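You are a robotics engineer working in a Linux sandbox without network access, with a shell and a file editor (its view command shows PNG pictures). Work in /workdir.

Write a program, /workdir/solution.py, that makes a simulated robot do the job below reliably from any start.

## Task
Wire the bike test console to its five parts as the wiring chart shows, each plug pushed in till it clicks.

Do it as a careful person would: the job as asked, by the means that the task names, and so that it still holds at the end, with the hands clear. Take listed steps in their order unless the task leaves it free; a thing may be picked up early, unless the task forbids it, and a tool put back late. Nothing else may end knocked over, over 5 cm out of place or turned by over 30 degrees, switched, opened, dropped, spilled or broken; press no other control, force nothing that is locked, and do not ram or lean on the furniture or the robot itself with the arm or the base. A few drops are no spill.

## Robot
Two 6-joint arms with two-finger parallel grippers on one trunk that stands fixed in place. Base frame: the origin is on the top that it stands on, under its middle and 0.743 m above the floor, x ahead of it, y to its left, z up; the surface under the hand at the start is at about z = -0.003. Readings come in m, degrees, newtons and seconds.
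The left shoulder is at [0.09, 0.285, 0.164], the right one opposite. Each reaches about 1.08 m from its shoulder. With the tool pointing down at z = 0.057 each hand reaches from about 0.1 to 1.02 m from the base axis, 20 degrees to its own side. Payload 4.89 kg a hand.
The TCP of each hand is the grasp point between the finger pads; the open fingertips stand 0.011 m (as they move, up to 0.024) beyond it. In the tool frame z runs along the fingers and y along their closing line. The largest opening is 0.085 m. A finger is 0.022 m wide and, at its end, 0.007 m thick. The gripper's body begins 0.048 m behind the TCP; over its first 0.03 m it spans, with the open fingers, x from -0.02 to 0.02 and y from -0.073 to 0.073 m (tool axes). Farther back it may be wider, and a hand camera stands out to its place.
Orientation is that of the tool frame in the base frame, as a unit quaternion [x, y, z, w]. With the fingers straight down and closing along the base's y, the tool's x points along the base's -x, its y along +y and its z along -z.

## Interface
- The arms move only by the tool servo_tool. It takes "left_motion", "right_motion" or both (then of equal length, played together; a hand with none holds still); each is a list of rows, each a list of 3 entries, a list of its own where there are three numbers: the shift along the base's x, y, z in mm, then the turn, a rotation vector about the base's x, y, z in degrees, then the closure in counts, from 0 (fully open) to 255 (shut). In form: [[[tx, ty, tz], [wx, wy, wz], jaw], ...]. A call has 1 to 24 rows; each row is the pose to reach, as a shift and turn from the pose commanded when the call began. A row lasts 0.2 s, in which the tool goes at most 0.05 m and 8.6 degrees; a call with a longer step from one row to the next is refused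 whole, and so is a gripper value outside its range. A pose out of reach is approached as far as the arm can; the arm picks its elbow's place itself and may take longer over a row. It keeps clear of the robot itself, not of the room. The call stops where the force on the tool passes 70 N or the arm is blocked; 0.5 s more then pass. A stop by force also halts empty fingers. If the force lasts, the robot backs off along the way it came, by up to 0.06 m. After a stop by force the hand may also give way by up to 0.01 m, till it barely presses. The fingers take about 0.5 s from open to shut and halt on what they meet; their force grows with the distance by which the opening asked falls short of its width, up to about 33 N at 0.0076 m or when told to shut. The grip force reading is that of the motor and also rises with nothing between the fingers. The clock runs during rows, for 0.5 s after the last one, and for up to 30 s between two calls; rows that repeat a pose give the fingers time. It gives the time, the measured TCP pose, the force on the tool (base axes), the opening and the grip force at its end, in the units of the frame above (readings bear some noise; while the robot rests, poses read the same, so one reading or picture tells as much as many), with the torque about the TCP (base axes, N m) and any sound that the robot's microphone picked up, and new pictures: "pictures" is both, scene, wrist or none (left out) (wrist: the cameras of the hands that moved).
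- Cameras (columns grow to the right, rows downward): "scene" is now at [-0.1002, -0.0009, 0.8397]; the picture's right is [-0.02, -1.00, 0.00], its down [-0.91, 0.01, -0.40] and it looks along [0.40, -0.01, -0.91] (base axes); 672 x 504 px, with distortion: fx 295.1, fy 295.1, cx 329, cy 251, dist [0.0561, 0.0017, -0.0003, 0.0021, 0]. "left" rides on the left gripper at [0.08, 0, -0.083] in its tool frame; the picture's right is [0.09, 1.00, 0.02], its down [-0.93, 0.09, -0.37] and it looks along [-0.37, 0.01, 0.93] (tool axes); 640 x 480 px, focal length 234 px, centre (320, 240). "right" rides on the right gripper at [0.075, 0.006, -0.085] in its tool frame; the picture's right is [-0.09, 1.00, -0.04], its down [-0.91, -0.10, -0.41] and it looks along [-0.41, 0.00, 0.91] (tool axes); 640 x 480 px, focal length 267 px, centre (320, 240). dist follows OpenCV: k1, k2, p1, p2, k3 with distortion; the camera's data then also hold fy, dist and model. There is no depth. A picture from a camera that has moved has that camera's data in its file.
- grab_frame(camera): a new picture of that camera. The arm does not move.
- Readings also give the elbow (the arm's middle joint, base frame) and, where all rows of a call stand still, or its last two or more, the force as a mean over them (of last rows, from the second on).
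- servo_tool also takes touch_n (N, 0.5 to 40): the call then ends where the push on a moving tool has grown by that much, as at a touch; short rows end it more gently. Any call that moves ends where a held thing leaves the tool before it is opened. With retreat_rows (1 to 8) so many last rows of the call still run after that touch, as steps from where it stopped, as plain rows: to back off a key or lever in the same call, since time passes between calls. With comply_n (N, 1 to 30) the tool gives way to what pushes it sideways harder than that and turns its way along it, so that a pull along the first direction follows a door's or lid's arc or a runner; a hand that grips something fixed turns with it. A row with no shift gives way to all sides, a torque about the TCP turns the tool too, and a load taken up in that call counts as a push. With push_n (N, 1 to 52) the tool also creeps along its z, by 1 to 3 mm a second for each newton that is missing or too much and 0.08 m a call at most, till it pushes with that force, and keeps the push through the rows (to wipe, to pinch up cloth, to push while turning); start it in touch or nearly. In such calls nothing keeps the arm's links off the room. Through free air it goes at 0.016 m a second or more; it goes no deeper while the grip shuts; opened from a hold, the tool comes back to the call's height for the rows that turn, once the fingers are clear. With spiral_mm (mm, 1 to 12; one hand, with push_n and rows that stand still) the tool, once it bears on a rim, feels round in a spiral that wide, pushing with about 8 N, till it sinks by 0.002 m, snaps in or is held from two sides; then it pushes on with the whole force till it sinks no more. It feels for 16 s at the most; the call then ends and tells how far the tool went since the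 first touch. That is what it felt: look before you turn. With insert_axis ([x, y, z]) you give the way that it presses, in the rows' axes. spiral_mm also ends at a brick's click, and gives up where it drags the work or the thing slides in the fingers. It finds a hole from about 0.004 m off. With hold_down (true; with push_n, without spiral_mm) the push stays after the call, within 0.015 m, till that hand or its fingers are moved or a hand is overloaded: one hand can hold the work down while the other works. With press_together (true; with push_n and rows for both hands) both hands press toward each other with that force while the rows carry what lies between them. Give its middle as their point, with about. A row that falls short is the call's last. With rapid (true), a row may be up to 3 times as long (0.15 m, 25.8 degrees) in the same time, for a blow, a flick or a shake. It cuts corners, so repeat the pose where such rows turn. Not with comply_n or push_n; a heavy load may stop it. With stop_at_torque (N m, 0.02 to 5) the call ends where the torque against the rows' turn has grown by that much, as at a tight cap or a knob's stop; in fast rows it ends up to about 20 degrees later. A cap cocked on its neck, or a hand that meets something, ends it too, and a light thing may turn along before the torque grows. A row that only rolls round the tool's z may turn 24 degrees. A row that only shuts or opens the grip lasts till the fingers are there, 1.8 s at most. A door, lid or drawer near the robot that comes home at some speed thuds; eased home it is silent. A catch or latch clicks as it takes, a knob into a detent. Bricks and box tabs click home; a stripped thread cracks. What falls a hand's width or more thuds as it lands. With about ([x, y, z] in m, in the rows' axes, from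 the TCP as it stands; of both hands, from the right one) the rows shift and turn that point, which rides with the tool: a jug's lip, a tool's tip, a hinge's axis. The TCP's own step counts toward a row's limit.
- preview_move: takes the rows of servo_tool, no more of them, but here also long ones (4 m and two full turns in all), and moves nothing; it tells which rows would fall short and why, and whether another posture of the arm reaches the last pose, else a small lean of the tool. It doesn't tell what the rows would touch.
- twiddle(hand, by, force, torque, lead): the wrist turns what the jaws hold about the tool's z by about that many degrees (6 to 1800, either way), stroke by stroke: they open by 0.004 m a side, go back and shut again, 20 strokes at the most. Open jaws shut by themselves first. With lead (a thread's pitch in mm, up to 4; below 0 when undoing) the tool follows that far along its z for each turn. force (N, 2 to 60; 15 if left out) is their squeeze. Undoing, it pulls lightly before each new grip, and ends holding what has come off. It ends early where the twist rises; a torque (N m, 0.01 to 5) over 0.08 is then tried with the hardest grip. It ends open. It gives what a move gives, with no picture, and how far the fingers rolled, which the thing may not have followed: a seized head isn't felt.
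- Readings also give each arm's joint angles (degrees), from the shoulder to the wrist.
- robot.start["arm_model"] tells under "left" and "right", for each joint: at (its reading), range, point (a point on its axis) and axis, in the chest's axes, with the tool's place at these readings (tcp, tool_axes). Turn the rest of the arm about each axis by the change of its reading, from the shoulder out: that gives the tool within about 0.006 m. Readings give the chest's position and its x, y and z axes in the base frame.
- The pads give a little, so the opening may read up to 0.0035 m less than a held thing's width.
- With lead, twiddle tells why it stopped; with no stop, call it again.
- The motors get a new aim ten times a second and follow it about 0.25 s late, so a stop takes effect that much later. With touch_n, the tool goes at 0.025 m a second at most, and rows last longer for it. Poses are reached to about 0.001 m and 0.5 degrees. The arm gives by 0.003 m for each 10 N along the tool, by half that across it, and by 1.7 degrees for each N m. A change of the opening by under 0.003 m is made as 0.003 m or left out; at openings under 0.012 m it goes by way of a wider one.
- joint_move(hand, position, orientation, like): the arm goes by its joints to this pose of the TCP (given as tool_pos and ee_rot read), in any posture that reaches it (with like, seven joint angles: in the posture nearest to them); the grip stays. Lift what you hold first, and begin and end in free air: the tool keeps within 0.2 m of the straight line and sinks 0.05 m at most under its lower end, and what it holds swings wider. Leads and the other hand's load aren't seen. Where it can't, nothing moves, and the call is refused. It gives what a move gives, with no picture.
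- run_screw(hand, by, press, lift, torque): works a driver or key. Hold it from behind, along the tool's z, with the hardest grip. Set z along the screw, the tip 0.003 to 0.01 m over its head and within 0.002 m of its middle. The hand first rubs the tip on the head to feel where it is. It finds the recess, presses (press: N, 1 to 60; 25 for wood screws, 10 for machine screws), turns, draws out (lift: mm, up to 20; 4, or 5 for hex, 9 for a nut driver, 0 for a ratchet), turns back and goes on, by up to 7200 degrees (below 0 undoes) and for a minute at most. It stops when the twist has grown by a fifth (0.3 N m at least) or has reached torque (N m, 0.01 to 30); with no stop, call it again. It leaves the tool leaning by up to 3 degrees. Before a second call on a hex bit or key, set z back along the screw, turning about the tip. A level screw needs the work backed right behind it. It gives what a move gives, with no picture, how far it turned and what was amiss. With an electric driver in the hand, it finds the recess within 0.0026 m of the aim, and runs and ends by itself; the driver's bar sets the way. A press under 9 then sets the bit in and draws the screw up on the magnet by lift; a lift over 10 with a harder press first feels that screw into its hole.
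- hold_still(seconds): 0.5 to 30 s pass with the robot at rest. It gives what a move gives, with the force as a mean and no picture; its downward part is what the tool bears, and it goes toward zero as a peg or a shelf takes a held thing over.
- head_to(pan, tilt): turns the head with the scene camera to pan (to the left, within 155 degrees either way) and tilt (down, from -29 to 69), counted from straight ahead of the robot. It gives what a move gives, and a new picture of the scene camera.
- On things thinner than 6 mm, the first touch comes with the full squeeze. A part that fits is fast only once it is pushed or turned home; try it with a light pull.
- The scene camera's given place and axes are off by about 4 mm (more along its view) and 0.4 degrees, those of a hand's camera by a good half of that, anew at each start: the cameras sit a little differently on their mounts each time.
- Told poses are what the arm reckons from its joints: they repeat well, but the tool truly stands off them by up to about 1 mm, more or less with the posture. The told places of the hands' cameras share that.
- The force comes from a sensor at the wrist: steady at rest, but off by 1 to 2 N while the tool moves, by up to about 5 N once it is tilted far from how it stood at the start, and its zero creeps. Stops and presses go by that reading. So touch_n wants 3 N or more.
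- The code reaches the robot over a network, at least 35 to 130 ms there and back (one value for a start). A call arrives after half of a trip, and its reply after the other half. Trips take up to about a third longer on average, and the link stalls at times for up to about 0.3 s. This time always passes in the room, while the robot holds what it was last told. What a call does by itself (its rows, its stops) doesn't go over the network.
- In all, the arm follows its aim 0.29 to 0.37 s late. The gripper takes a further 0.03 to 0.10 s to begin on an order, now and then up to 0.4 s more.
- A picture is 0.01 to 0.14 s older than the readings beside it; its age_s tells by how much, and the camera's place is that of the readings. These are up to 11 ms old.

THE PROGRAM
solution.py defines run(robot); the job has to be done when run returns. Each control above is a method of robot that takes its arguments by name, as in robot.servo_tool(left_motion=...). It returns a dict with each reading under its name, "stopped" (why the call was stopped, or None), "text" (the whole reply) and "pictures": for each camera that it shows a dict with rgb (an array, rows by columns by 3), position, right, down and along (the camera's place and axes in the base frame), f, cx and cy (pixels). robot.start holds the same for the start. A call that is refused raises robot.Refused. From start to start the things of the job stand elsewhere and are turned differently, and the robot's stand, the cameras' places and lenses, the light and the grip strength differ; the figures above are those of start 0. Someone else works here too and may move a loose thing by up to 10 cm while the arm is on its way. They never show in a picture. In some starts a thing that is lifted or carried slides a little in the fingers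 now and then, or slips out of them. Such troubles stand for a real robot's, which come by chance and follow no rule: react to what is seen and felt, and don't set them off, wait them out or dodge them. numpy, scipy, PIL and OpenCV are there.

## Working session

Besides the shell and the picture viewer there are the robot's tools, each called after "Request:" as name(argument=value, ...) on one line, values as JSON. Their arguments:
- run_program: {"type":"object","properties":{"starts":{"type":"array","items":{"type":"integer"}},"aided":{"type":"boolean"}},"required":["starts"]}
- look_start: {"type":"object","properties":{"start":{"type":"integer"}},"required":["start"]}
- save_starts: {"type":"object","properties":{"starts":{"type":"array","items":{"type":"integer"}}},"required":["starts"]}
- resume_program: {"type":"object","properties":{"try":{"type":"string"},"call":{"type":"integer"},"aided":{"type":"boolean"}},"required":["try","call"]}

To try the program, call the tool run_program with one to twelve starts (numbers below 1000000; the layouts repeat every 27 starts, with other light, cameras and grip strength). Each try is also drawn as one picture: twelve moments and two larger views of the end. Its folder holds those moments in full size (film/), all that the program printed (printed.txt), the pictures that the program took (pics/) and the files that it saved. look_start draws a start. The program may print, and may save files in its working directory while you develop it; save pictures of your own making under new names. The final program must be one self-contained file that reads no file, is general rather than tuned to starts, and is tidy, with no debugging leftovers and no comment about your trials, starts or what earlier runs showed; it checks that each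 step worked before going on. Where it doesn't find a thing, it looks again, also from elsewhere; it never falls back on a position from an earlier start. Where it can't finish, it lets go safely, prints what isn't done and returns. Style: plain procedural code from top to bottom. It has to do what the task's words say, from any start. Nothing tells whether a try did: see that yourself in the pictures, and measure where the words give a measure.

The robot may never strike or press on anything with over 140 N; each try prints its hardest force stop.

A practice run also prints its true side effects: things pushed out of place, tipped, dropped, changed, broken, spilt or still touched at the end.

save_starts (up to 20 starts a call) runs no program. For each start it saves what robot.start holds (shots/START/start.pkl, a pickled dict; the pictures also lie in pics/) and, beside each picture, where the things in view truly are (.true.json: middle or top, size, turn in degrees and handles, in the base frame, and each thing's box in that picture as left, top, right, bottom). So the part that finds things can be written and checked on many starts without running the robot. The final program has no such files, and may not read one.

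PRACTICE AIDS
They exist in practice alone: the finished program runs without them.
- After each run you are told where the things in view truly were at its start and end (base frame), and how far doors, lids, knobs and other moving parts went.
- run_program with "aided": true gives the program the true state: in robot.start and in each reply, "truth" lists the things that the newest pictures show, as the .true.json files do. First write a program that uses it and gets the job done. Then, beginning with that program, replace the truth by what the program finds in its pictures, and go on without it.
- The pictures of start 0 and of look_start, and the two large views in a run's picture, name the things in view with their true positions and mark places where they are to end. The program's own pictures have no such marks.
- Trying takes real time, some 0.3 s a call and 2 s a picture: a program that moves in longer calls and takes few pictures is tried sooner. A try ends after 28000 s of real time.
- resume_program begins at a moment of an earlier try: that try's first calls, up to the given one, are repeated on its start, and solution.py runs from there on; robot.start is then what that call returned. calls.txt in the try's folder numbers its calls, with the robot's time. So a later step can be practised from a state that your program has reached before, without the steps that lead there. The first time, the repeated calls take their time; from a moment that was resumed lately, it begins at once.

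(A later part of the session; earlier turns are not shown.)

```bash
cd /workdir && cat parts/10_geom.py parts/20_cam.py
```

```text
"""Wires the bike test console to its five parts.

The head camera finds the rail, reads the chart and spots the plugs. The hand cameras measure sockets and plugs.
Each plug is then taken by its sides, carried to its socket and pushed in till it clicks.
"""
import re

import cv2
import numpy as np
from scipy import ndimage
from scipy.optimize import least_squares
from scipy.spatial.transform import Rotation

MM = 0.001
DEG = np.pi / 180
UP = np.array([0.0, 0.0, 1.0])
HANDS = ("left", "right")
SIDE = {"left": 1, "right": -1}

# The gripper
FINGERS_DOWN = np.diag([-1.0, 1.0, -1.0])
PAD_HALF, PAD_THICK, OPEN_TIP, SHUT_TIP = 11 * MM, 7.5 * MM, 10.7 * MM, 24 * MM
WIDE = 85 * MM
GAPS, COUNTS = np.array([0, 11.2, 18.4, 28.5, 35.2, 52.5, 85]) * MM, [255, 220, 200, 170, 150, 100, 0]

# The leads
KINDS = {"red": "jack", "blue": "jack", "yellow": "jack", "green": "block", "white": "barrel"}
HUES = {"red": (28, 32, 0.9), "yellow": (82, 29, 0.85), "green": (155, 42, 0.55), "blue": (240, 42, 0.55)}
BODY, HEIGHT, CORD = 28.6 * MM, 13.5 * MM, 0.36
SHAPES = {"jack": {"width": 13.5 * MM, "nose": 14.4 * MM}, "barrel": {"width": 13.5 * MM, "nose": 9.9 * MM},
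          "block": {"width": 16.5 * MM, "nose": 13.4 * MM}}

# The rig: sockets 0 to 4 are the console's ports in the order of the chart's rows, 5 to 9 those of their parts
SOCKET_KINDS = ["jack", "jack", "jack", "block", "barrel"] * 2
SOCKET_PLACES = np.array([0.083, 0.0415, 0, -0.0415, -0.083, 0.33, 0.21, -0.19, -0.28, -0.375])
PORT_PITCH, SOCKET_HEIGHT = 42 * MM, 41.2 * MM
PROUD = 2 * MM
CLICK = "snap|click"

# Moves with a lead in the hand are slow and end at a light tug
GENTLY = {"pace": 5 * MM, "touch_n": 5}


# ---------------------------------------------------------------- geometry

def heading(yaw):
    """The level unit vectors ahead and to the left for a yaw."""
    return np.array([np.cos(yaw), np.sin(yaw), 0.0]), np.array([-np.sin(yaw), np.cos(yaw), 0.0])


def attitude(yaw, pitch=0.0, roll=0.0):
    """The axes (ahead, left, up) of a body that is turned, rolled and pitched nose up."""
    return Rotation.from_euler("ZXY", [yaw, roll, -pitch]).as_matrix()


def wrap(angle):
    return (angle + np.pi) % (2 * np.pi) - np.pi


def placed(pose, points):
    """Points of a body in the base frame. A pose is [x, y, z, yaw, pitch, roll]; a hand's pitch is called lean."""
    return pose[:3] + np.asarray(points) @ attitude(*pose[3:]).T


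def local(pose, points):
    return (np.asarray(points) - pose[:3]) @ attitude(*pose[3:])


def nudged(pose, ahead=0.0, left=0.0, up=0.0):
    return np.r_[pose[:3] + attitude(pose[3]) @ [ahead, left, up], pose[3:]]


def tool_axes(pose):
    return attitude(*pose[3:]) @ FINGERS_DOWN


def distance(first, second):
    return np.linalg.norm(first[:2] - second[:2])


# ---------------------------------------------------------------- arms

def measured(job, hand, near_yaw=0.0):
    axes = Rotation.from_quat(job["reply"][hand + "_ee_rot"]).as_matrix()
    yaw, roll, pitch = Rotation.from_matrix(axes @ FINGERS_DOWN).as_euler("ZXY")
    return np.r_[job["reply"][hand + "_tool_pos"], near_yaw + wrap(yaw - near_yaw), -pitch, roll]


def force(job, hand):
    return np.array(job["reply"][hand + "_contact_force"])


def finger_gap(job, hand):
    return job["reply"][hand + "_finger_gap"]


def heard(job, sound):
    return bool(re.search(f"heard:.*({sound})", job["reply"]["text"]))


def path_through(start, poses, pace, turn=7.5 * DEG):
    path = []
    for pose in poses:
        change = pose - start
        count = int(np.ceil(max(0.5, np.linalg.norm(change[:3]) / pace, np.linalg.norm(change[3:]) / turn)))
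        path += [start + change * (i + 1) / count for i in range(count)]
        start = pose
    return path


def motion(job, hand, path):
    start = job["aim"][hand]
    jaw = int(round(np.interp(job["gap"][hand], GAPS, COUNTS)))
    turns = [Rotation.from_matrix(tool_axes(pose) @ tool_axes(start).T).as_rotvec(degrees=True) for pose in path]
    return {hand + "_motion": [[((pose[:3] - start[:3]) / MM).tolist(), turn.tolist(), jaw]
                               for pose, turn in zip(path, turns)]}


def arm_joints(job, hand, path):
    """Where the elbow and the three wrist joints stand as a hand goes along a path from where it is."""
    model = job["robot"].start["arm_model"][hand]
    angles, places = (np.array(job["reply"][hand + "_joint angles"]) - model["at"]) * DEG, []
    for pose in np.repeat(path, 3, axis=0):
        turn, shift, points, axes = np.eye(3), np.array(job["robot"].start["chest position"]), [], []
        turns = Rotation.from_rotvec(angles[:, None] * model["axis"]).as_matrix()
        for joint_turn, point, axis in zip(turns, model["point"], model["axis"]):
            points.append(turn @ point + shift)
            axes.append(turn @ axis)
            turn = turn @ joint_turn
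            shift = points[-1] - turn @ point
        tcp = turn @ model["tcp"] + shift
        askew = Rotation.from_matrix(tool_axes(pose) @ model["tool_axes"] @ turn.T).as_rotvec()
        change = np.linalg.lstsq(np.c_[np.cross(axes, tcp - points), axes].T, np.r_[pose[:3] - tcp, askew], 0.01)[0]
        angles += np.clip(change, -0.5, 0.5)
        places.append(points[3:])
    return np.array(places[2::3])


def arm_room(job, hand, path):
    """For each pose of a path, how much room the arm has to the side walls, the chart, the rig and the table."""
    if not job["walls"]:
        return np.ones(len(path))
    behind, left, height = np.moveaxis(local(job["rail"], arm_joints(job, hand, path)), -1, 0)
    walls = np.minimum(job["walls"][0] - left, job["walls"][1] + left) - [0.05, 0.06, 0.06, 0.1]
    chart = np.max([0.01 + 0.4 * height - behind, np.abs(left) - 0.35, height - 0.48], 0)
    rig = np.maximum(-0.045 - behind, height - 0.23) + [0, 0, 0, 1]
    return np.min([walls, chart, rig, 0.2 - behind, height - 0.08], (0, 2))


def move(job, hand, poses, pace=45 * MM, look=False, pressing=False, **options):
    """Moves a hand through poses, pace being the way for each row. Tells whether it got there."""
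    path = path_through(job["aim"][hand], poses, pace)
    room = arm_room(job, hand, [job["aim"][hand]] + path)
    free = np.argmin(np.r_[room[1:] > min(-0.01, room[0] - 0.002), False])
    whole, path = free == len(path), path[:free] or [job["aim"][hand]]
    path += path[-1:] * look
    while path:
        part, path = path[:24], path[24:]
        pictures = "wrist" if look and not path else "none"
        job["reply"] = job["robot"].servo_tool(**motion(job, hand, part), pictures=pictures, **options)
        job["popped"] |= heard(job, "pop")
        now = measured(job, hand, part[-1][3])
        off = np.linalg.norm(now[:3] - part[-1][:3]) + 0.04 * np.linalg.norm(now[3:] - part[-1][3:])
        failed = job["reply"]["stopped"] or (off > 8 * MM and not pressing)
        job["aim"][hand] = now if failed or (off > 2 * MM and pictures == "wrist" and not pressing) else part[-1]
        if failed:
            return False
    return whole


def set_gap(job, hand, gap):
    job["gap"][hand] = gap
    move(job, hand, [job["aim"][hand]], pressing=True)


def in_reach(job, hand, poses):
    path = poses[:1] + path_through(poses[0], poses[1:], 0.08, 60 * DEG)
    if arm_room(job, hand, path_through(job["aim"][hand], poses[:1], 0.15, 40 * DEG) + path)[-len(path):].min() < 0:
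        return False
    return not job["robot"].preview_move(**motion(job, hand, path[:24])).get(hand + " hand would fall short")


def hand_points(gap):
    """Points all over a hand (ahead, left, up): pads, links, body, the box before it and the camera behind it."""
    half = gap / 2 / MM
    boxes = [(-11, 11, half + 8, -23, 15), (-17, 17, half + 30, 17, 48), (-20, 20, 70, 48, 100),
             (-37, 37, 30, 100, 250), (33, 57, 20, 85, 125), (-100, -40, 35, 82, 125)]
    grids = [np.meshgrid(np.linspace(back, front, 4), np.linspace(-side, side, 7), np.linspace(low, high, 5))
             for back, front, side, low, high in boxes]
    return np.vstack([np.stack(grid, -1).reshape(-1, 3) for grid in grids]) * MM


def clear_of_rig(job, poses, gap, margin=3 * MM):
    """Whether a hand at these poses keeps off the rail, what stands on it, the seated plugs and the chart."""
    points = hand_points(gap)
    behind, left, height = local(job["rail"], np.vstack([placed(pose, points) for pose in poses])).T
    blocks = [(-0.011, 0, 0.45, 0.016), (0, 0, 0.11, 0.072), (0.085, 0, 0.3, 0.2), (0.14, 0, 0.3, 0.45)]
    blocks += [(0.015 + 0.009 * i, 0, 0.1, 0.105 + 0.011 * i) for i in range(6)]
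    blocks += [(0, place, 0.038, 0.072) for place in job["places"][5:]]
    blocks += [(0.02, place, 0.018, 0.175) for place in job["places"][5:7]]
    blocks += [(0.008, place, 0.04, 0.127) for place in job["places"][7:]]
    blocks += [(-0.045, job["places"][socket], 0.008, 0.049) for socket in job["seated"]]
    return not any(((behind > front - margin) & (np.abs(left - middle) < half + margin) & (height < top + margin)).any()
                   for front, middle, half, top in blocks)


def at_least(pose, z):
    return np.r_[pose[:2], max(pose[2], z), pose[3:]]


def fly(job, hand, pose, look=False):
    """Takes an empty hand to a pose, over whatever stands between."""
    start = job["aim"][hand]
    for height in (0, 0.12, 0.17, 0.23):
        way = [at_least(end, job["rail"][2] + height) for end in (start, pose)]
        if clear_of_rig(job, path_through(way[0], way[1:], 15 * MM), max(job["gap"][hand], finger_gap(job, hand)), 0.01):
            break
    return move(job, hand, way + [pose], look=look)


def park(job, hand):
    """Takes a hand up, out of the head camera's view and the other arm's way."""
    rest = np.array([0.3, 0.18 * SIDE[hand], 0.62, 0, 0, 0])
    for ahead, height in ((0.36, 0.25), (0.42, 0.35), (0.3, 0.2)):
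        start = job["aim"][hand]
        across = [np.array([ahead, 0.08 * SIDE[hand], max(height, start[2]), 0, 0, 0])] * int(start[1] * SIDE[hand] < 0)
        if np.allclose(start, rest) or move(job, hand, [at_least(start, height - 0.05), *across, rest]):
            return


# ---------------------------------------------------------------- cameras

def make_view(picture):
    axes = np.array([picture["right"], picture["down"], picture["along"]], float).T
    return {"rgb": np.asarray(picture["rgb"], np.float32), "position": np.array(picture["position"], float),
            "axes": Rotation.from_matrix(axes).as_matrix(),
            "focal": np.array([picture["f"], picture.get("fy", picture["f"])], float),
            "centre": np.array([picture["cx"], picture["cy"]], float) - 0.5,
            "dist": np.array(picture.get("dist", np.zeros(5)), float)}


def project(view, points):
    """Pixels at which a view shows points."""
    seen = (np.asarray(points) - view["position"]) @ view["axes"]
    depth = np.maximum(seen[..., 2], 1e-3)
    x, y = np.clip(seen[..., 0] / depth, -2, 2), np.clip(seen[..., 1] / depth, -2, 2)
    if view["dist"].any():
        k1, k2, p1, p2, k3 = view["dist"]
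        r2 = np.minimum(x * x + y * y, 3.0)
        bulge = 1 + r2 * (k1 + r2 * (k2 + r2 * k3))
        x, y = (x * bulge + 2 * p1 * x * y + p2 * (r2 + 2 * x * x),
                y * bulge + 2 * p2 * x * y + p1 * (r2 + 2 * y * y))
    return np.stack([x, y], -1) * view["focal"] + view["centre"]


def in_view(view, pixels, margin=2):
    height, width = view["rgb"].shape[:2]
    return ((pixels > margin) & (pixels < np.array([width, height]) - 1 - margin)).all(-1)


def sample(image, pixels):
    """An image's values at a grid of pixels."""
    pixels = pixels.astype(np.float32)
    return cv2.remap(image, pixels[..., 0], pixels[..., 1], cv2.INTER_LINEAR, borderMode=cv2.BORDER_REPLICATE)


def pad_outline(gap):
    """Points on the dark edges of both open pads in the tool frame, with each edge's direction and outward side."""
    rows = []
    for side in (1, -1):
        inner, back = side * gap / 2, side * (gap / 2 + 1.3 * MM)
        rows += [[-PAD_HALF, inner, OPEN_TIP - z, 0, 0, 1, -1, 0, 0] for z in np.linspace(4, 28, 12) * MM]
        rows += [[PAD_HALF, back, OPEN_TIP - z, 0, 0, 1, 1, 0, 0] for z in np.linspace(4, 34, 12) * MM]
        rows += [[x, inner, OPEN_TIP, 1, 0, 0, 0, 0, 1] for x in np.linspace(-8, 8, 12) * MM]
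    return np.split(np.array(rows), 3, axis=1)


def shifted(view, error):
    return dict(view, position=view["position"] + error[:3],
                axes=Rotation.from_rotvec(error[3:]).as_matrix() @ view["axes"])


def edge_normals(view, points, tangents, outward):
    pixels = project(view, points)
    normals = (project(view, points + 1e-4 * tangents) - pixels)[:, ::-1] * [1, -1]
    normals /= np.linalg.norm(normals, axis=1, keepdims=True) + 1e-12
    away = project(view, points + 1e-4 * outward) - pixels
    return pixels, normals * np.sign((normals * away).sum(1, keepdims=True))


def mount_error(view, gap):
    """How far a hand camera sits off its told place, from a view of its own open pads (all in the tool frame).

    Also returns the share of the pads' outline that fits."""
    bright = view["rgb"].max(2)
    level = np.log(cv2.GaussianBlur(bright, (0, 0), 0.7) + 5)
    points, tangents, outward = pad_outline(gap)
    _, normals = edge_normals(view, points, tangents, outward)
    shifts = np.stack(np.meshgrid(*[np.arange(-9, 9.1, 0.75) * MM] * 3), -1).reshape(-1, 1, 3)
    pixels = project(view, points - shifts)
    steps = sample(level, pixels + 1.2 * normals) - sample(level, pixels - 1.2 * normals)
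    error = np.r_[shifts[np.tanh(steps / 0.4).mean(1).argmax(), 0], 0, 0, 0]
    offsets = np.arange(-2.5, 2.6, 0.25)
    for _ in range(2):
        pixels, normals = edge_normals(shifted(view, error), points, tangents, outward)
        rise = np.diff(sample(bright, pixels[:, None] + offsets[:, None] * normals[:, None]), axis=1)
        rise = np.clip(rise - 0.3 * rise.max(1, keepdims=True), 0, None) + 1e-9
        edge = pixels + normals * (rise @ (offsets[1:] - 0.125) / rise.sum(1))[:, None]

        def misfit(guess):
            across = ((project(shifted(view, guess), points) - edge) * normals).sum(1)
            return np.r_[across / 0.3, guess[:3] / (3 * MM), guess[3:] / (0.15 * DEG)]

        error = least_squares(misfit, error, loss="cauchy", x_scale=MM).x
    return error, np.mean(np.abs(misfit(error)[:-6]) < 2)


def seen_from(view, origin, axes):
    """A view, told in another frame."""
    return dict(view, position=(view["position"] - origin) @ axes, axes=axes.T @ view["axes"])


def hand_view(job, hand):
    """What a hand's camera sees now, with the error of its mount taken out."""
    if hand not in (job["reply"].get("pictures") or {}):
        job["reply"] = dict(job["reply"], pictures=job["robot"].grab_frame(camera=hand)["pictures"])
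    view = make_view(job["reply"]["pictures"][hand])
    view["table"] = np.median(view["rgb"][:140:4, 120:-120:4], (0, 1))
    return shifted(view, (job["mount"][hand].reshape(2, 3) @ tool_axes(measured(job, hand)).T).ravel())


def calibrate(job, hand):
    """Finds how a hand's camera sits on its mount, with the table as the pads' backdrop."""
    job["gap"][hand], fits = WIDE, []
    for left, yaw in ((0.1, 0), (0.0, 60), (-0.05, -60)):
        fly(job, hand, on_rail(job, -0.17, left * SIDE[hand], 0.085, yaw * DEG), look=True)
        pose = measured(job, hand)
        fits.append(mount_error(seen_from(hand_view(job, hand), pose[:3], tool_axes(pose)), finger_gap(job, hand)))
        if fits[-1][1] > 0.7:
            break
    job["mount"][hand], share = max(fits, key=lambda fit: fit[1])
    return share > 0.45
```

```bash
cd /workdir && cat parts/30_rig.py parts/40_map.py parts/41_fit.py parts/42_find.py
```

```text
# ---------------------------------------------------------------- the rig and the chart

def on_rail(job, behind, left, height, yaw=0.0, lean=0.0):
    """A pose told from the table under the console's middle port."""
    return np.r_[placed(job["rail"], [behind, left, height]), job["rail"][3] + yaw, lean, 0]


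def rail_in(view):
    """The rail's rough pose in a view of the head camera, by its wood between the grey boxes, and how well it fits."""
    step = 4 * MM
    far, across = np.meshgrid(np.arange(0.25, 0.7, step), np.arange(-0.75, 0.75, step), indexing="ij")
    a, b = np.meshgrid(np.arange(-12, 13) * step, np.arange(-125, 126) * step, indexing="ij")
    from_part = np.abs(b[..., None] - 1.015 * SOCKET_PLACES[5:]).min(-1)
    patches = [(a > -0.01) & (a < 0.002) & (np.abs(b) < 0.42),
               (a > 0) & (((b > 0.115) & (b < 0.17)) | ((b > 0.265) & (b < 0.295)) | ((b < -0.115) & (b > -0.155))),
               (a < -0.014) & (a > -0.03) & (np.abs(b) < 0.42), (a > -0.01) & (np.abs(b) > 0.45),
               (a > 0.01) & ((np.abs(b) < 0.1) | (from_part < 0.028))]
    fits = []
    for yaw in np.arange(-28, 28.1, 0.5) * DEG:
        ahead, left = heading(yaw)
        points = far[..., None] * ahead + across[..., None] * left
        level = np.log(sample(view["rgb"], project(view, points)) + 8)
        edge, gaps, front, ends, boxes = (cv2.filter2D(level[..., 0] - level[..., 2], -1, patch / patch.sum())
                                          for patch in patches)
        score = edge - np.maximum(front, boxes) + gaps - np.maximum(boxes, ends)
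        fits.append((np.r_[points.reshape(-1, 3)[score.argmax()] - 7 * MM * ahead, yaw, 0, 0], score.max()))
    return max(fits, key=lambda fit: fit[1])


def chart_in(job, view):
    """The leads' colours in the order of the chart's rows, or None if the chart can't be made out."""
    height, left = np.meshgrid(np.arange(0.5, 0.16, -2 * MM), np.arange(-0.16, 0.16, 2 * MM), indexing="ij")
    rgb = sample(view["rgb"], project(view, placed(job["rail"], np.stack([0.085 + 0.4 * height, left, height], -1))))
    ratio = (rgb + 4) / (np.percentile(rgb, 75, (0, 1)) + 4)
    rows = {}
    for colour in HUES:
        bars = ndimage.median_filter(tint(ratio, colour)[1], (1, 35)).max(1)
        if bars.max() < 0.3:
            return None
        rows[colour] = ndimage.gaussian_filter1d(bars, 1.5).argmax()
    order = sorted(rows, key=rows.get) + ["white"]
    return order if [KINDS[colour] for colour in order] == SOCKET_KINDS[:5] else None


def wall_in(job, view, side):
    """How far from the console the table ends at a side wall."""
    behind, aside = np.meshgrid(np.arange(0.0, 0.2, 0.01), np.arange(0.52, 0.9, 5 * MM), indexing="ij")
    points = placed(job["rail"], np.stack([behind, side * aside, 0 * aside], -1))
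    level = np.log(sample(view["rgb"], project(view, points)) + 8)
    warmth = np.median(level[..., 0] - level[..., 2], 0)
    return aside[0, np.argmax(warmth > (warmth[:10].mean() + warmth[-10:].mean()) / 2)]


def find_rig(job):
    """Finds the rail and the walls and reads the chart, turning the head till they are seen."""
    for pan, tilt in ((0, 58), (12, 50), (-12, 50), (0, 66)):
        view = make_view(job["robot"].head_to(pan=pan, tilt=tilt)["pictures"]["scene"])
        job["rail"], score = rail_in(view)
        order = chart_in(job, view) if score > 0.25 else None
        if order:
            job["colours"], job["walls"] = order * 2, [wall_in(job, view, side) for side in (1, -1)]
            return True
    return False


def ports_in(job, views):
    """The rough place of the console's middle port, by the row of five light plates."""
    height, left = np.meshgrid(np.arange(-0.005, 0.08, MM), np.arange(-0.135, 0.135, MM), indexing="ij")
    z, y = np.meshgrid(np.arange(-18, 14), np.arange(-102, 103), indexing="ij")
    plates = ((np.abs(z) < 10) & (np.abs((y + 20.5) % 41 - 20.5) < 12)).astype(np.float32)
    fits = []
    for behind in np.arange(-0.024, 0.025, 2 * MM):
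        points = placed(job["rail"], np.stack([np.full_like(left, behind), left, height], -1))
        image = np.mean([np.log(sample(view["rgb"], project(view, points)).mean(2) + 5) for view in views], 0)
        _, score, _, (column, row) = cv2.minMaxLoc(cv2.matchTemplate(image, plates, cv2.TM_CCOEFF_NORMED))
        fits.append((score, points[row + 18, column + 102]))
    return max(fits, key=lambda fit: fit[0])[1]


def hole_in(view, near, yaw, kind, reach):
    """Where a view shows a socket's hole on the upright face through near, or None."""
    offsets = np.arange(-reach - 11 * MM, reach + 11 * MM, MM / 4)
    points = near + offsets[:, None, None] * UP + offsets[None, :, None] * heading(yaw)[1]
    if not in_view(view, project(view, near), 15):
        return None
    image = sample(view["rgb"], project(view, points)).mean(2)
    z, y = np.meshgrid(*[np.arange(-40, 41) / 4] * 2, indexing="ij")
    rim = {"jack": np.hypot(y, z) - 2.1, "barrel": np.hypot(y, z) - 3.1,
           "block": np.maximum(np.abs(y) - 6.3, np.abs(z) - 4.4)}[kind].astype(np.float32)
    inner, outer = (cv2.matchTemplate(image, (ring / ring.sum()).astype(np.float32), cv2.TM_CCORR)
                    for ring in ((rim < 0) & (rim > -2), (rim > 0.2) & (rim < 2.2)))
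    match = cv2.matchTemplate(image, np.tanh(rim / 0.8), cv2.TM_CCOEFF_NORMED, mask=(rim < 3).astype(np.float32))
    _, score, _, (column, row) = cv2.minMaxLoc(np.nan_to_num(match, posinf=0, neginf=0) * (inner < 0.9 * outer))
    return points[row + 40, column + 40] if score > 0.75 else None


def socket_row(model):
    """The ten sockets for a model: the middle port's place, the rail's yaw and each socket's own offset."""
    return placed(model[:4], model[4:].reshape(10, 3) + SOCKET_PLACES[:, None] * [0, 1, 0])


def fit_sockets(job, hand):
    """Fits the row of sockets to the holes in a hand's views of them. Tells whether the console was made out."""
    views = job["surveys"][hand]
    model = np.r_[ports_in(job, views[:3]), job["rail"][3], np.zeros(30)]
    for count, reach in ((5, 4 * MM), (10, 10 * MM), (10, 2 * MM)):
        near = socket_row(model)
        holes = [(view, i, hole_in(view, near[i], model[3], SOCKET_KINDS[i], reach))
                 for view in views for i in range(count)]
        holes = [(view, i, project(view, hole)) for view, i, hole in holes if hole is not None]
        if len(holes) < 8:
            return False

        def misfit(guess):
            sockets = socket_row(guess)
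            off = [(project(view, sockets[i]) - pixel) / 0.4 for view, i, pixel in holes]
            return np.r_[np.concatenate(off), guess[4:] / np.tile([0.3 * MM, 3 * MM, 0.3 * MM], 10)]

        model = least_squares(misfit, model, loss="soft_l1", x_scale=MM).x
    sockets = job["sockets"][hand] = socket_row(model)
    job["sighted"][hand] = {i for view, i, _ in holes if distance(view["position"], sockets[i]) < 0.24}
    job["scale"] = distance(sockets[0], sockets[4]) / (4 * PORT_PITCH)
    job["table"][hand] = model[2] - SOCKET_HEIGHT * job["scale"]
    job["rail"] = np.r_[model[:2], job["table"][hand], model[3], 0, 0]
    for i in job["sighted"][hand]:
        job["places"][i] = local(job["rail"], sockets[i])[1]
    return True


def survey(job, hand, stations):
    """Looks at the sockets from stations (left, yaw, lean) along the rail and measures them anew."""
    job["gap"][hand] = 5 * MM
    for left, yaw, lean in stations:
        fly(job, hand, on_rail(job, -0.045 if lean else -0.07, left, 0.125, yaw * DEG, lean * DEG), look=True)
        job["surveys"][hand].append(hand_view(job, hand))
    return fit_sockets(job, hand)


def prepare(job, hand):
    """Lets a hand measure the sockets for itself, as the two arms reckon a little differently."""
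    side = SIDE[hand]
    for spread in (0.12, 0.08):
        job["mount"][hand], job["surveys"][hand] = np.zeros(6), []
        stations = [(-spread * side, 0, 15), (0, 0, 15), (spread * side, 0, 15), (0.24 * side, 20 * side, 0)]
        if calibrate(job, hand) and survey(job, hand, stations):
            break
    park(job, hand)


def sight_socket(job, hand, socket):
    """Makes sure that a hand has seen a socket from near by."""
    inward = -np.sign(SOCKET_PLACES[socket]) or 1
    for aside, yaw in ((0.07, 0), (0.11, -15), (0.03, 15)):
        if socket not in job["sighted"][hand]:
            survey(job, hand, [(SOCKET_PLACES[socket] + aside * inward, yaw * inward, 0)])
    return socket in job["sighted"][hand]


# ---------------------------------------------------------------- finding plugs

def tint(ratio, colour):
    """How strongly colours, given relative to the table's, show a lead's colour: as such, and per brightness."""
    red, green, blue = np.moveaxis(ratio, -1, 0)
    light = (red + green + blue) / 3
    u, v = red - green, (red + green) / 2 - blue
    if colour == "white":
        vivid = np.clip(np.hypot(u, v) / (light + 0.05) / 0.12 - 2.2, 0, 1)
        strength = (red - blue + 0.5 * np.clip(light - 1.08, 0, None)) * (1 - vivid)
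        return strength, np.clip(strength / 0.4, 0, 1) * np.clip(light / 0.2 - 3.3, 0, 1)
    hue, spread, full = HUES[colour]
    off = np.abs(wrap(np.arctan2(v, u) - hue * DEG)) / DEG
    strength = np.hypot(u, v) * np.clip((spread - off) / 10, 0, 1)
    return strength, np.clip(strength / (light + 0.1) / full, 0, 1)


def table_map(job, view, centre, half, step):
    """The leads as seen from above, on a level grid round centre: rows run ahead, columns to the left."""
    ahead, left = heading(job["rail"][3])
    a, b = (np.arange(-size, size, step) for size in half)
    points = centre + a[:, None, None] * ahead + b[None, :, None] * left
    behind, aside, _ = np.moveaxis(local(job["rail"], points), -1, 0)
    x, y = points[..., 0], np.abs(points[..., 1])
    robot = (x < 0.1) | ((x < 0.14) & ((y < 0.06) | (y > 0.2))) | ((x < 0.185) & (y > 0.27))
    pixels = project(view, points)
    seen = in_view(view, pixels) & ~robot & (behind < -0.012) & (np.abs(aside) < 0.58)
    if "table" in view:
        seen &= pixels[..., 1] < 360
    rgb = sample(view["rgb"], pixels)
    usual = np.median(rgb[seen], 0) if seen.any() else np.full(3, 128.0)
    ratio = (rgb + 4) / (usual + 4)
    plain = seen & (np.ptp(ratio, axis=2) < 0.25 * ratio.mean(2)) & (ratio.mean(2) > 0.55)
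    coarse = max(1, round(3 * MM / step))
    backdrop = cv2.medianBlur(np.where(plain[..., None], rgb, usual)[::coarse, ::coarse].astype(np.uint8), 21)
    ratio = (rgb + 4) / (cv2.resize(cv2.blur(backdrop.astype(np.float32), (5, 5)), rgb.shape[1::-1]) + 4.5)
    cover = {colour: (tint(ratio, colour)[1] * seen).astype(np.float32) for colour in KINDS}
    cover["white"] *= 1 - cv2.dilate(np.maximum(cover["red"], cover["yellow"]), np.ones((3, 3)))
    rise = (job["rail"][2] + SOCKET_HEIGHT - centre[2]) / (view["position"][2] - centre[2])
    behind, aside, _ = np.moveaxis(local(job["rail"], points + rise * (view["position"] - points)), -1, 0)
    for socket in job["seated"]:
        cover[job["colours"][socket]][(behind > -0.048) & (np.abs(aside - job["places"][socket]) < 0.018)] = 0
    return {"corner": points[0, 0], "axes": np.array([left, ahead]).T / step, "step": step, "points": points,
            "seen": seen, "cover": cover, "view": view}


def on_map(ground, layer, points):
    """A map layer's values under points of any shape."""
    cells = (np.asarray(points) - ground["corner"]) @ ground["axes"]
    return ndimage.map_coordinates(layer, [cells[..., 1], cells[..., 0]], order=1, mode="nearest")


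def plug_spots(ground, colour, scale):
    """The places on a map that look like a plug of a colour, best first, as (score, pose)."""
    cover, step = ground["cover"][colour], ground["step"]
    stride = max(1, round(2 * MM / step))
    thick = cv2.GaussianBlur(cover, (0, 0), 4 * MM / step)[::stride, ::stride].ravel()
    order = np.argsort(-thick)[:900]
    centres = ground["points"][::stride, ::stride].reshape(-1, 3)[order[thick[order] > 0.5]]
    half = SHAPES[KINDS[colour]]["width"] / 2 / MM
    patches = [(1.0, np.linspace(-11, 11, 6), [2.5 - half, 0, half - 2.5]), (0.3, [-19, -23, -27], [0]),
               (-0.5, np.linspace(-12, 12, 5), [-half - 5, half + 5]), (-0.4, [20, 24, 28], [-4, 0, 4]),
               (-0.3, [-21, -26], [-8, 8])]
    probes = np.array([[x, y, 0, weight / len(xs) / len(ys)] for weight, xs, ys in patches for x in xs for y in ys])
    yaws = np.arange(-180, 180, 7.5) * DEG
    turned = np.array([probes[:, :3] @ attitude(yaw).T for yaw in yaws]) * MM * scale
    scores = on_map(ground, cover, centres[:, None, None] + turned) @ probes[:, 3] / 1.3
    spots = []
    while scores.size and scores.max() > 0.42 and len(spots) < 5:
        i, j = np.unravel_index(scores.argmax(), scores.shape)
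        spots.append((scores[i, j], np.r_[centres[i], yaws[j], 0, 0]))
        apart = np.abs(local(spots[-1][1], centres))
        scores[(apart[:, 0] < 28 * MM) & (apart[:, 1] < 10 * MM)] = 0
    return spots


def plug_solids(kind, scale):
    """The corners of a plug's body, strain relief and first bit of cord, about the body's middle."""
    body = []
    for x, inset in ((-BODY / 2, 1.3 * MM), (2 * MM - BODY / 2, 0), (BODY / 2 - MM, 0), (BODY / 2, MM)):
        y, z = SHAPES[kind]["width"] / 2 + 0.3 * MM - inset, HEIGHT / 2 - inset
        body += [[x, i * (y - cut), j * (z - 2 * MM + cut)] for i in (1, -1) for j in (1, -1) for cut in (0, 2 * MM)]
    turns = np.arange(12) * np.pi / 6
    rings = [np.c_[np.full(12, -BODY / 2 - x * MM), radius * MM * np.cos(turns), radius * MM * np.sin(turns)]
             for x, radius in ((0, 4.5), (9, 2.9), (7, 2.6), (20, 5))]
    return [np.array(body) * scale, np.vstack(rings[:2]) * scale, np.vstack(rings[2:]) * scale]


def plug_outline(view, pose, solids):
    """Points (in the plug's frame) on the outline that a view has of a plug, with their normals in the picture."""
    flat = [project(view, placed(pose, solid)).astype(np.float32) for solid in solids]
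    hulls = [cv2.convexHull(corners, returnPoints=False).ravel() for corners in flat]
    points, normals = [], []
    for k in (0, 1):
        ring, solid = flat[k][hulls[k]], solids[k][hulls[k]]
        sides = np.roll(ring, -1, 0) - ring
        lengths = np.linalg.norm(sides, axis=1) + 1e-9
        ends = np.cumsum(lengths)
        for at in (np.arange((64, 24)[k]) + 0.5) * ends[-1] / (64, 24)[k]:
            i = np.searchsorted(ends, at)
            part = 1 - (ends[i] - at) / lengths[i]
            pixel = (ring[i] + part * sides[i]).tolist()
            if all(cv2.pointPolygonTest(flat[m][hulls[m]], pixel, True) < (-1, -1, 0)[m] for m in range(3) if m != k):
                points.append(solid[i] + part * (solid[(i + 1) % len(ring)] - solid[i]))
                normals.append(sides[i, ::-1] * [1, -1] / lengths[i])
    return np.array(points), np.array(normals)


def plug_edges(view, colour, pose, solids, reach):
    """Where a plug's colour really ends near its outline: the points, normals and edges, and the outline's count."""
    points, normals = plug_outline(view, pose, solids)
    pixels = project(view, placed(pose, points))
    offsets = np.arange(-reach - 1.5, reach + 1.6, 0.25)
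    rgb = sample(view["rgb"], pixels[:, None] + offsets[:, None] * normals[:, None])
    strength, cover = tint((rgb + 4) / (view["table"] + 4), colour)
    inside, outside = strength[:, :-12], strength[:, 12:]
    fall = (inside - outside) / (np.abs(inside) + np.abs(outside) + 0.25) * (cover[:, :-12] > 0.3)
    best = (fall * (1 - 0.35 * (offsets[6:-6] / reach) ** 2)).argmax(1)
    window = best[:, None] + np.arange(12)
    slope = np.take_along_axis(-np.diff(strength, axis=1), window, 1)
    slope = np.clip(slope - 0.3 * slope.max(1, keepdims=True), 0, None) + 1e-9
    edges = pixels + normals * (((offsets[window] + 0.125) * slope).sum(1) / slope.sum(1))[:, None]
    good = (fall[np.arange(len(best)), best] > 0.2) & in_view(view, pixels)
    return points[good], normals[good], edges[good], len(points)


def fit_plug(views, colour, scale, guess, spread, prior=None):
    """Fits a plug's pose to its outline in views; spread tells how far it may lie from the prior.

    Also returns the share of the outline that fits in each view."""
    solids = plug_solids(KINDS[colour], scale)
    prior = guess if prior is None else prior
    sigma = np.array(spread) * ([MM] * 3 + [DEG] * 3)
    pose = np.array(guess, float)
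    for reach in (5, 3, 2):
        found = [plug_edges(view, colour, pose, solids, reach) for view in views]

        def across(trial):
            return [((project(view, placed(trial, points)) - edges) * normals).sum(1)
                    for view, (points, normals, edges, _) in zip(views, found)]

        def misfit(trial):
            off = np.concatenate(across(trial)) / (0.25 * reach)
            return np.r_[0.7 * np.sign(off) * np.sqrt(np.log1p(off ** 2)), (trial - prior) / sigma]

        pose = least_squares(misfit, pose, x_scale=[MM] * 3 + [3 * DEG] * 3, max_nfev=15).x
    return pose, [np.clip(1.4 - np.abs(off), 0, 1).sum() / edges[3] for off, edges in zip(across(pose), found)]


def fit_lying(job, hand, views, colour, guess):
    """Fits a plug that may lie tipped or rolled. It is taken to lie flat unless the views clearly show otherwise."""
    period = np.pi if KINDS[colour] == "block" else np.pi / 2
    rolls = np.array([0, 30, -30, 90] if KINDS[colour] == "block" else [0, 28, -28]) * DEG
    fits = [fit_plug(views, colour, job["scale"], np.r_[guess[:5], roll], (5, 5, 2, 8, 6, 20)) for roll in rolls]
    pose, shares = max(fits, key=lambda fit: sum(fit[1]) - 0.08 * abs(np.sin(fit[0][5])))
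    raised = pose[2] - job["table"][hand] - HEIGHT * job["scale"] / 2
    pose[5] = (pose[5] + period / 2) % period - period / 2
    pose[4:] *= (np.abs(pose[4:]) > [4.5 * DEG, 9 * DEG]) & (raised > 0)
    return pose, shares


def plug_size(job, colour, measure):
    return SHAPES[KINDS[colour]][measure] * job["scale"]


def follow_cord(ground, colour, plug_pose):
    """Poses every 5 mm along a lead's cord, from a plug on as far as the cord can be followed."""
    bends, curls = np.meshgrid(np.arange(-30, 31, 5) * DEG, np.arange(-20, 21, 5) * DEG, indexing="ij")
    turns = bends[..., None] + curls[..., None] * np.arange(-1, 11) / 3
    cover = cv2.GaussianBlur(ground["cover"][colour], (0, 0), 1.3)
    trail, unseen = [np.r_[placed(plug_pose, [-20 * MM, 0, 0]), plug_pose[3], 0, 0]], 0
    while len(trail) < 70 and unseen < 4:
        yaws = trail[-1][3] + turns
        probes = trail[-1][:3] - np.cumsum(np.stack([np.cos(yaws), np.sin(yaws), 0 * yaws], -1), 2) * 5 * MM / 3
        scores = on_map(ground, cover, probes).mean(2) - 0.5 * (bends ** 2 + curls ** 2)
        best = np.unravel_index(scores.argmax(), scores.shape)
        trail.append(np.r_[probes[best][2], yaws[best][1], 0, 0])
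        unseen = unseen + 1 if on_map(ground, cover, probes[best])[2] < 0.25 else 0
    return np.array(trail[:len(trail) - unseen])


def look_from(job, hand, spot, heights, lean):
    """A view of a hand's camera from over a spot on the table, at the first height that is clear of the rig."""
    job["gap"][hand] = WIDE
    poses = [nudged(np.r_[spot[:2], job["table"][hand], job["rail"][3], lean, 0], 0.075 + 0.09 * lean, up=height)
             for height in heights]
    fly(job, hand, next((pose for pose in poses if clear_of_rig(job, [pose], WIDE, 0.012)), poses[-1]), look=True)
    return hand_view(job, hand)


def look_down(job, hand, place):
    """Maps the table round a place from above and measures the loose plugs there, with their cords."""
    centre = np.r_[place[:2], job["table"][hand] + HEIGHT * job["scale"] / 2] - 0.06 * heading(job["rail"][3])[0]
    view = look_from(job, hand, (centre + 2 * place[:3]) / 3, (0.16, 0.19, 0.23), -15 * DEG)
    ground = table_map(job, view, centre, (0.19, 0.27), MM)
    ground["plugs"] = []
    for colour in KINDS:
        for score, spot in plug_spots(ground, colour, job["scale"]) if open_sockets(job, colour) else ():
            plug = {"colour": colour, "pose": spot, "share": 0.0, "score": score}
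            for turn in (0, 15, -15, 180):
                pose, (share,) = fit_plug([view], colour, job["scale"], spot + [0, 0, 0, turn * DEG, 0, 0],
                                          (10, 10, 0.7, 15, 2, 1))
                if share > plug["share"]:
                    plug.update(pose=pose, share=share)
                if share > 0.8 or score + share < 0.8:
                    break
            if plug["share"] + score > 1.1:
                ground["plugs"].append(dict(plug, trail=follow_cord(ground, colour, plug["pose"])))
    ground["plugs"].sort(key=lambda plug: -plug["share"] - plug["score"])
    ranks = [[other["colour"] for other in ground["plugs"][:i]].count(plug["colour"])
             for i, plug in enumerate(ground["plugs"])]
    ground["plugs"] = [plug for rank, plug in zip(ranks, ground["plugs"])
                       if rank < len(open_sockets(job, plug["colour"]))]
    return ground


def look_aside(job, hand, ground, plug):
    """Measures a plug from a second side, which tells how high it lies and how it is tipped."""
    first, camera = plug["pose"], ground["view"]["position"]
    spots = [placed(first, [0, 0.09 * side, 0]) for side in (1, -1)]
    spot = min(spots, key=lambda spot: distance(spot, on_rail(job, -0.13, 0.9 * local(job["rail"], first[:3])[1], 0)))
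    plug["views"] = [ground["view"], look_from(job, hand, spot, (0.11, 0.16, 0.19, 0.23), -15 * DEG)]
    best = 0.3 + 0.7 * plug["share"]
    for rise, pitch in ((0, 0), (5, 0), (5, 15), (5, -15), (12, 0), (12, 25), (12, -25), (22, 0)):
        guess = np.r_[first[:3] + (camera - first[:3]) * rise * MM / (camera[2] - first[2]), first[3], pitch * DEG, 0]
        pose, shares = fit_plug(plug["views"], plug["colour"], job["scale"], guess, (5, 5, 4, 8, 8, 8))
        if sum(shares) - 0.01 * rise > best and shares[1] > 0.3:
            best, plug["pose"] = sum(shares) - 0.01 * rise, pose
        if best > 1.5:
            break
    plug["pose"], _ = fit_lying(job, hand, plug["views"], plug["colour"], plug["pose"])


def seated_plug(job, hand, view, socket):
    """The plug that a view shows in a socket, with how far it stands out, or None if there is none."""
    colour = job["colours"][socket]
    home = nudged(np.r_[job["sockets"][hand][socket], job["rail"][3], 0, job["seated"][socket]],
                  ahead=-BODY * job["scale"] / 2)
    probes = placed(home, [[[x * MM, 0, HEIGHT / 2] for x in range(-12, 12, 2)]])
    if tint((sample(view["rgb"], project(view, probes)) + 4) / (view["table"] + 4), colour)[1].mean() < 0.25:
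        return None
    fits = [fit_plug([view], colour, job["scale"], nudged(home, ahead=-out * MM), (3, 3, 0.1, 0.5, 0.5, 3))
            for out in (0, 4, 8)]
    pose, (share,) = max(fits, key=lambda fit: fit[1][0] - 20 * distance(fit[0], home))
    pose = pose if share > 0.45 else home
    return {"colour": colour, "pose": pose, "out": -local(home, pose[:3])[0], "views": [view]}
```

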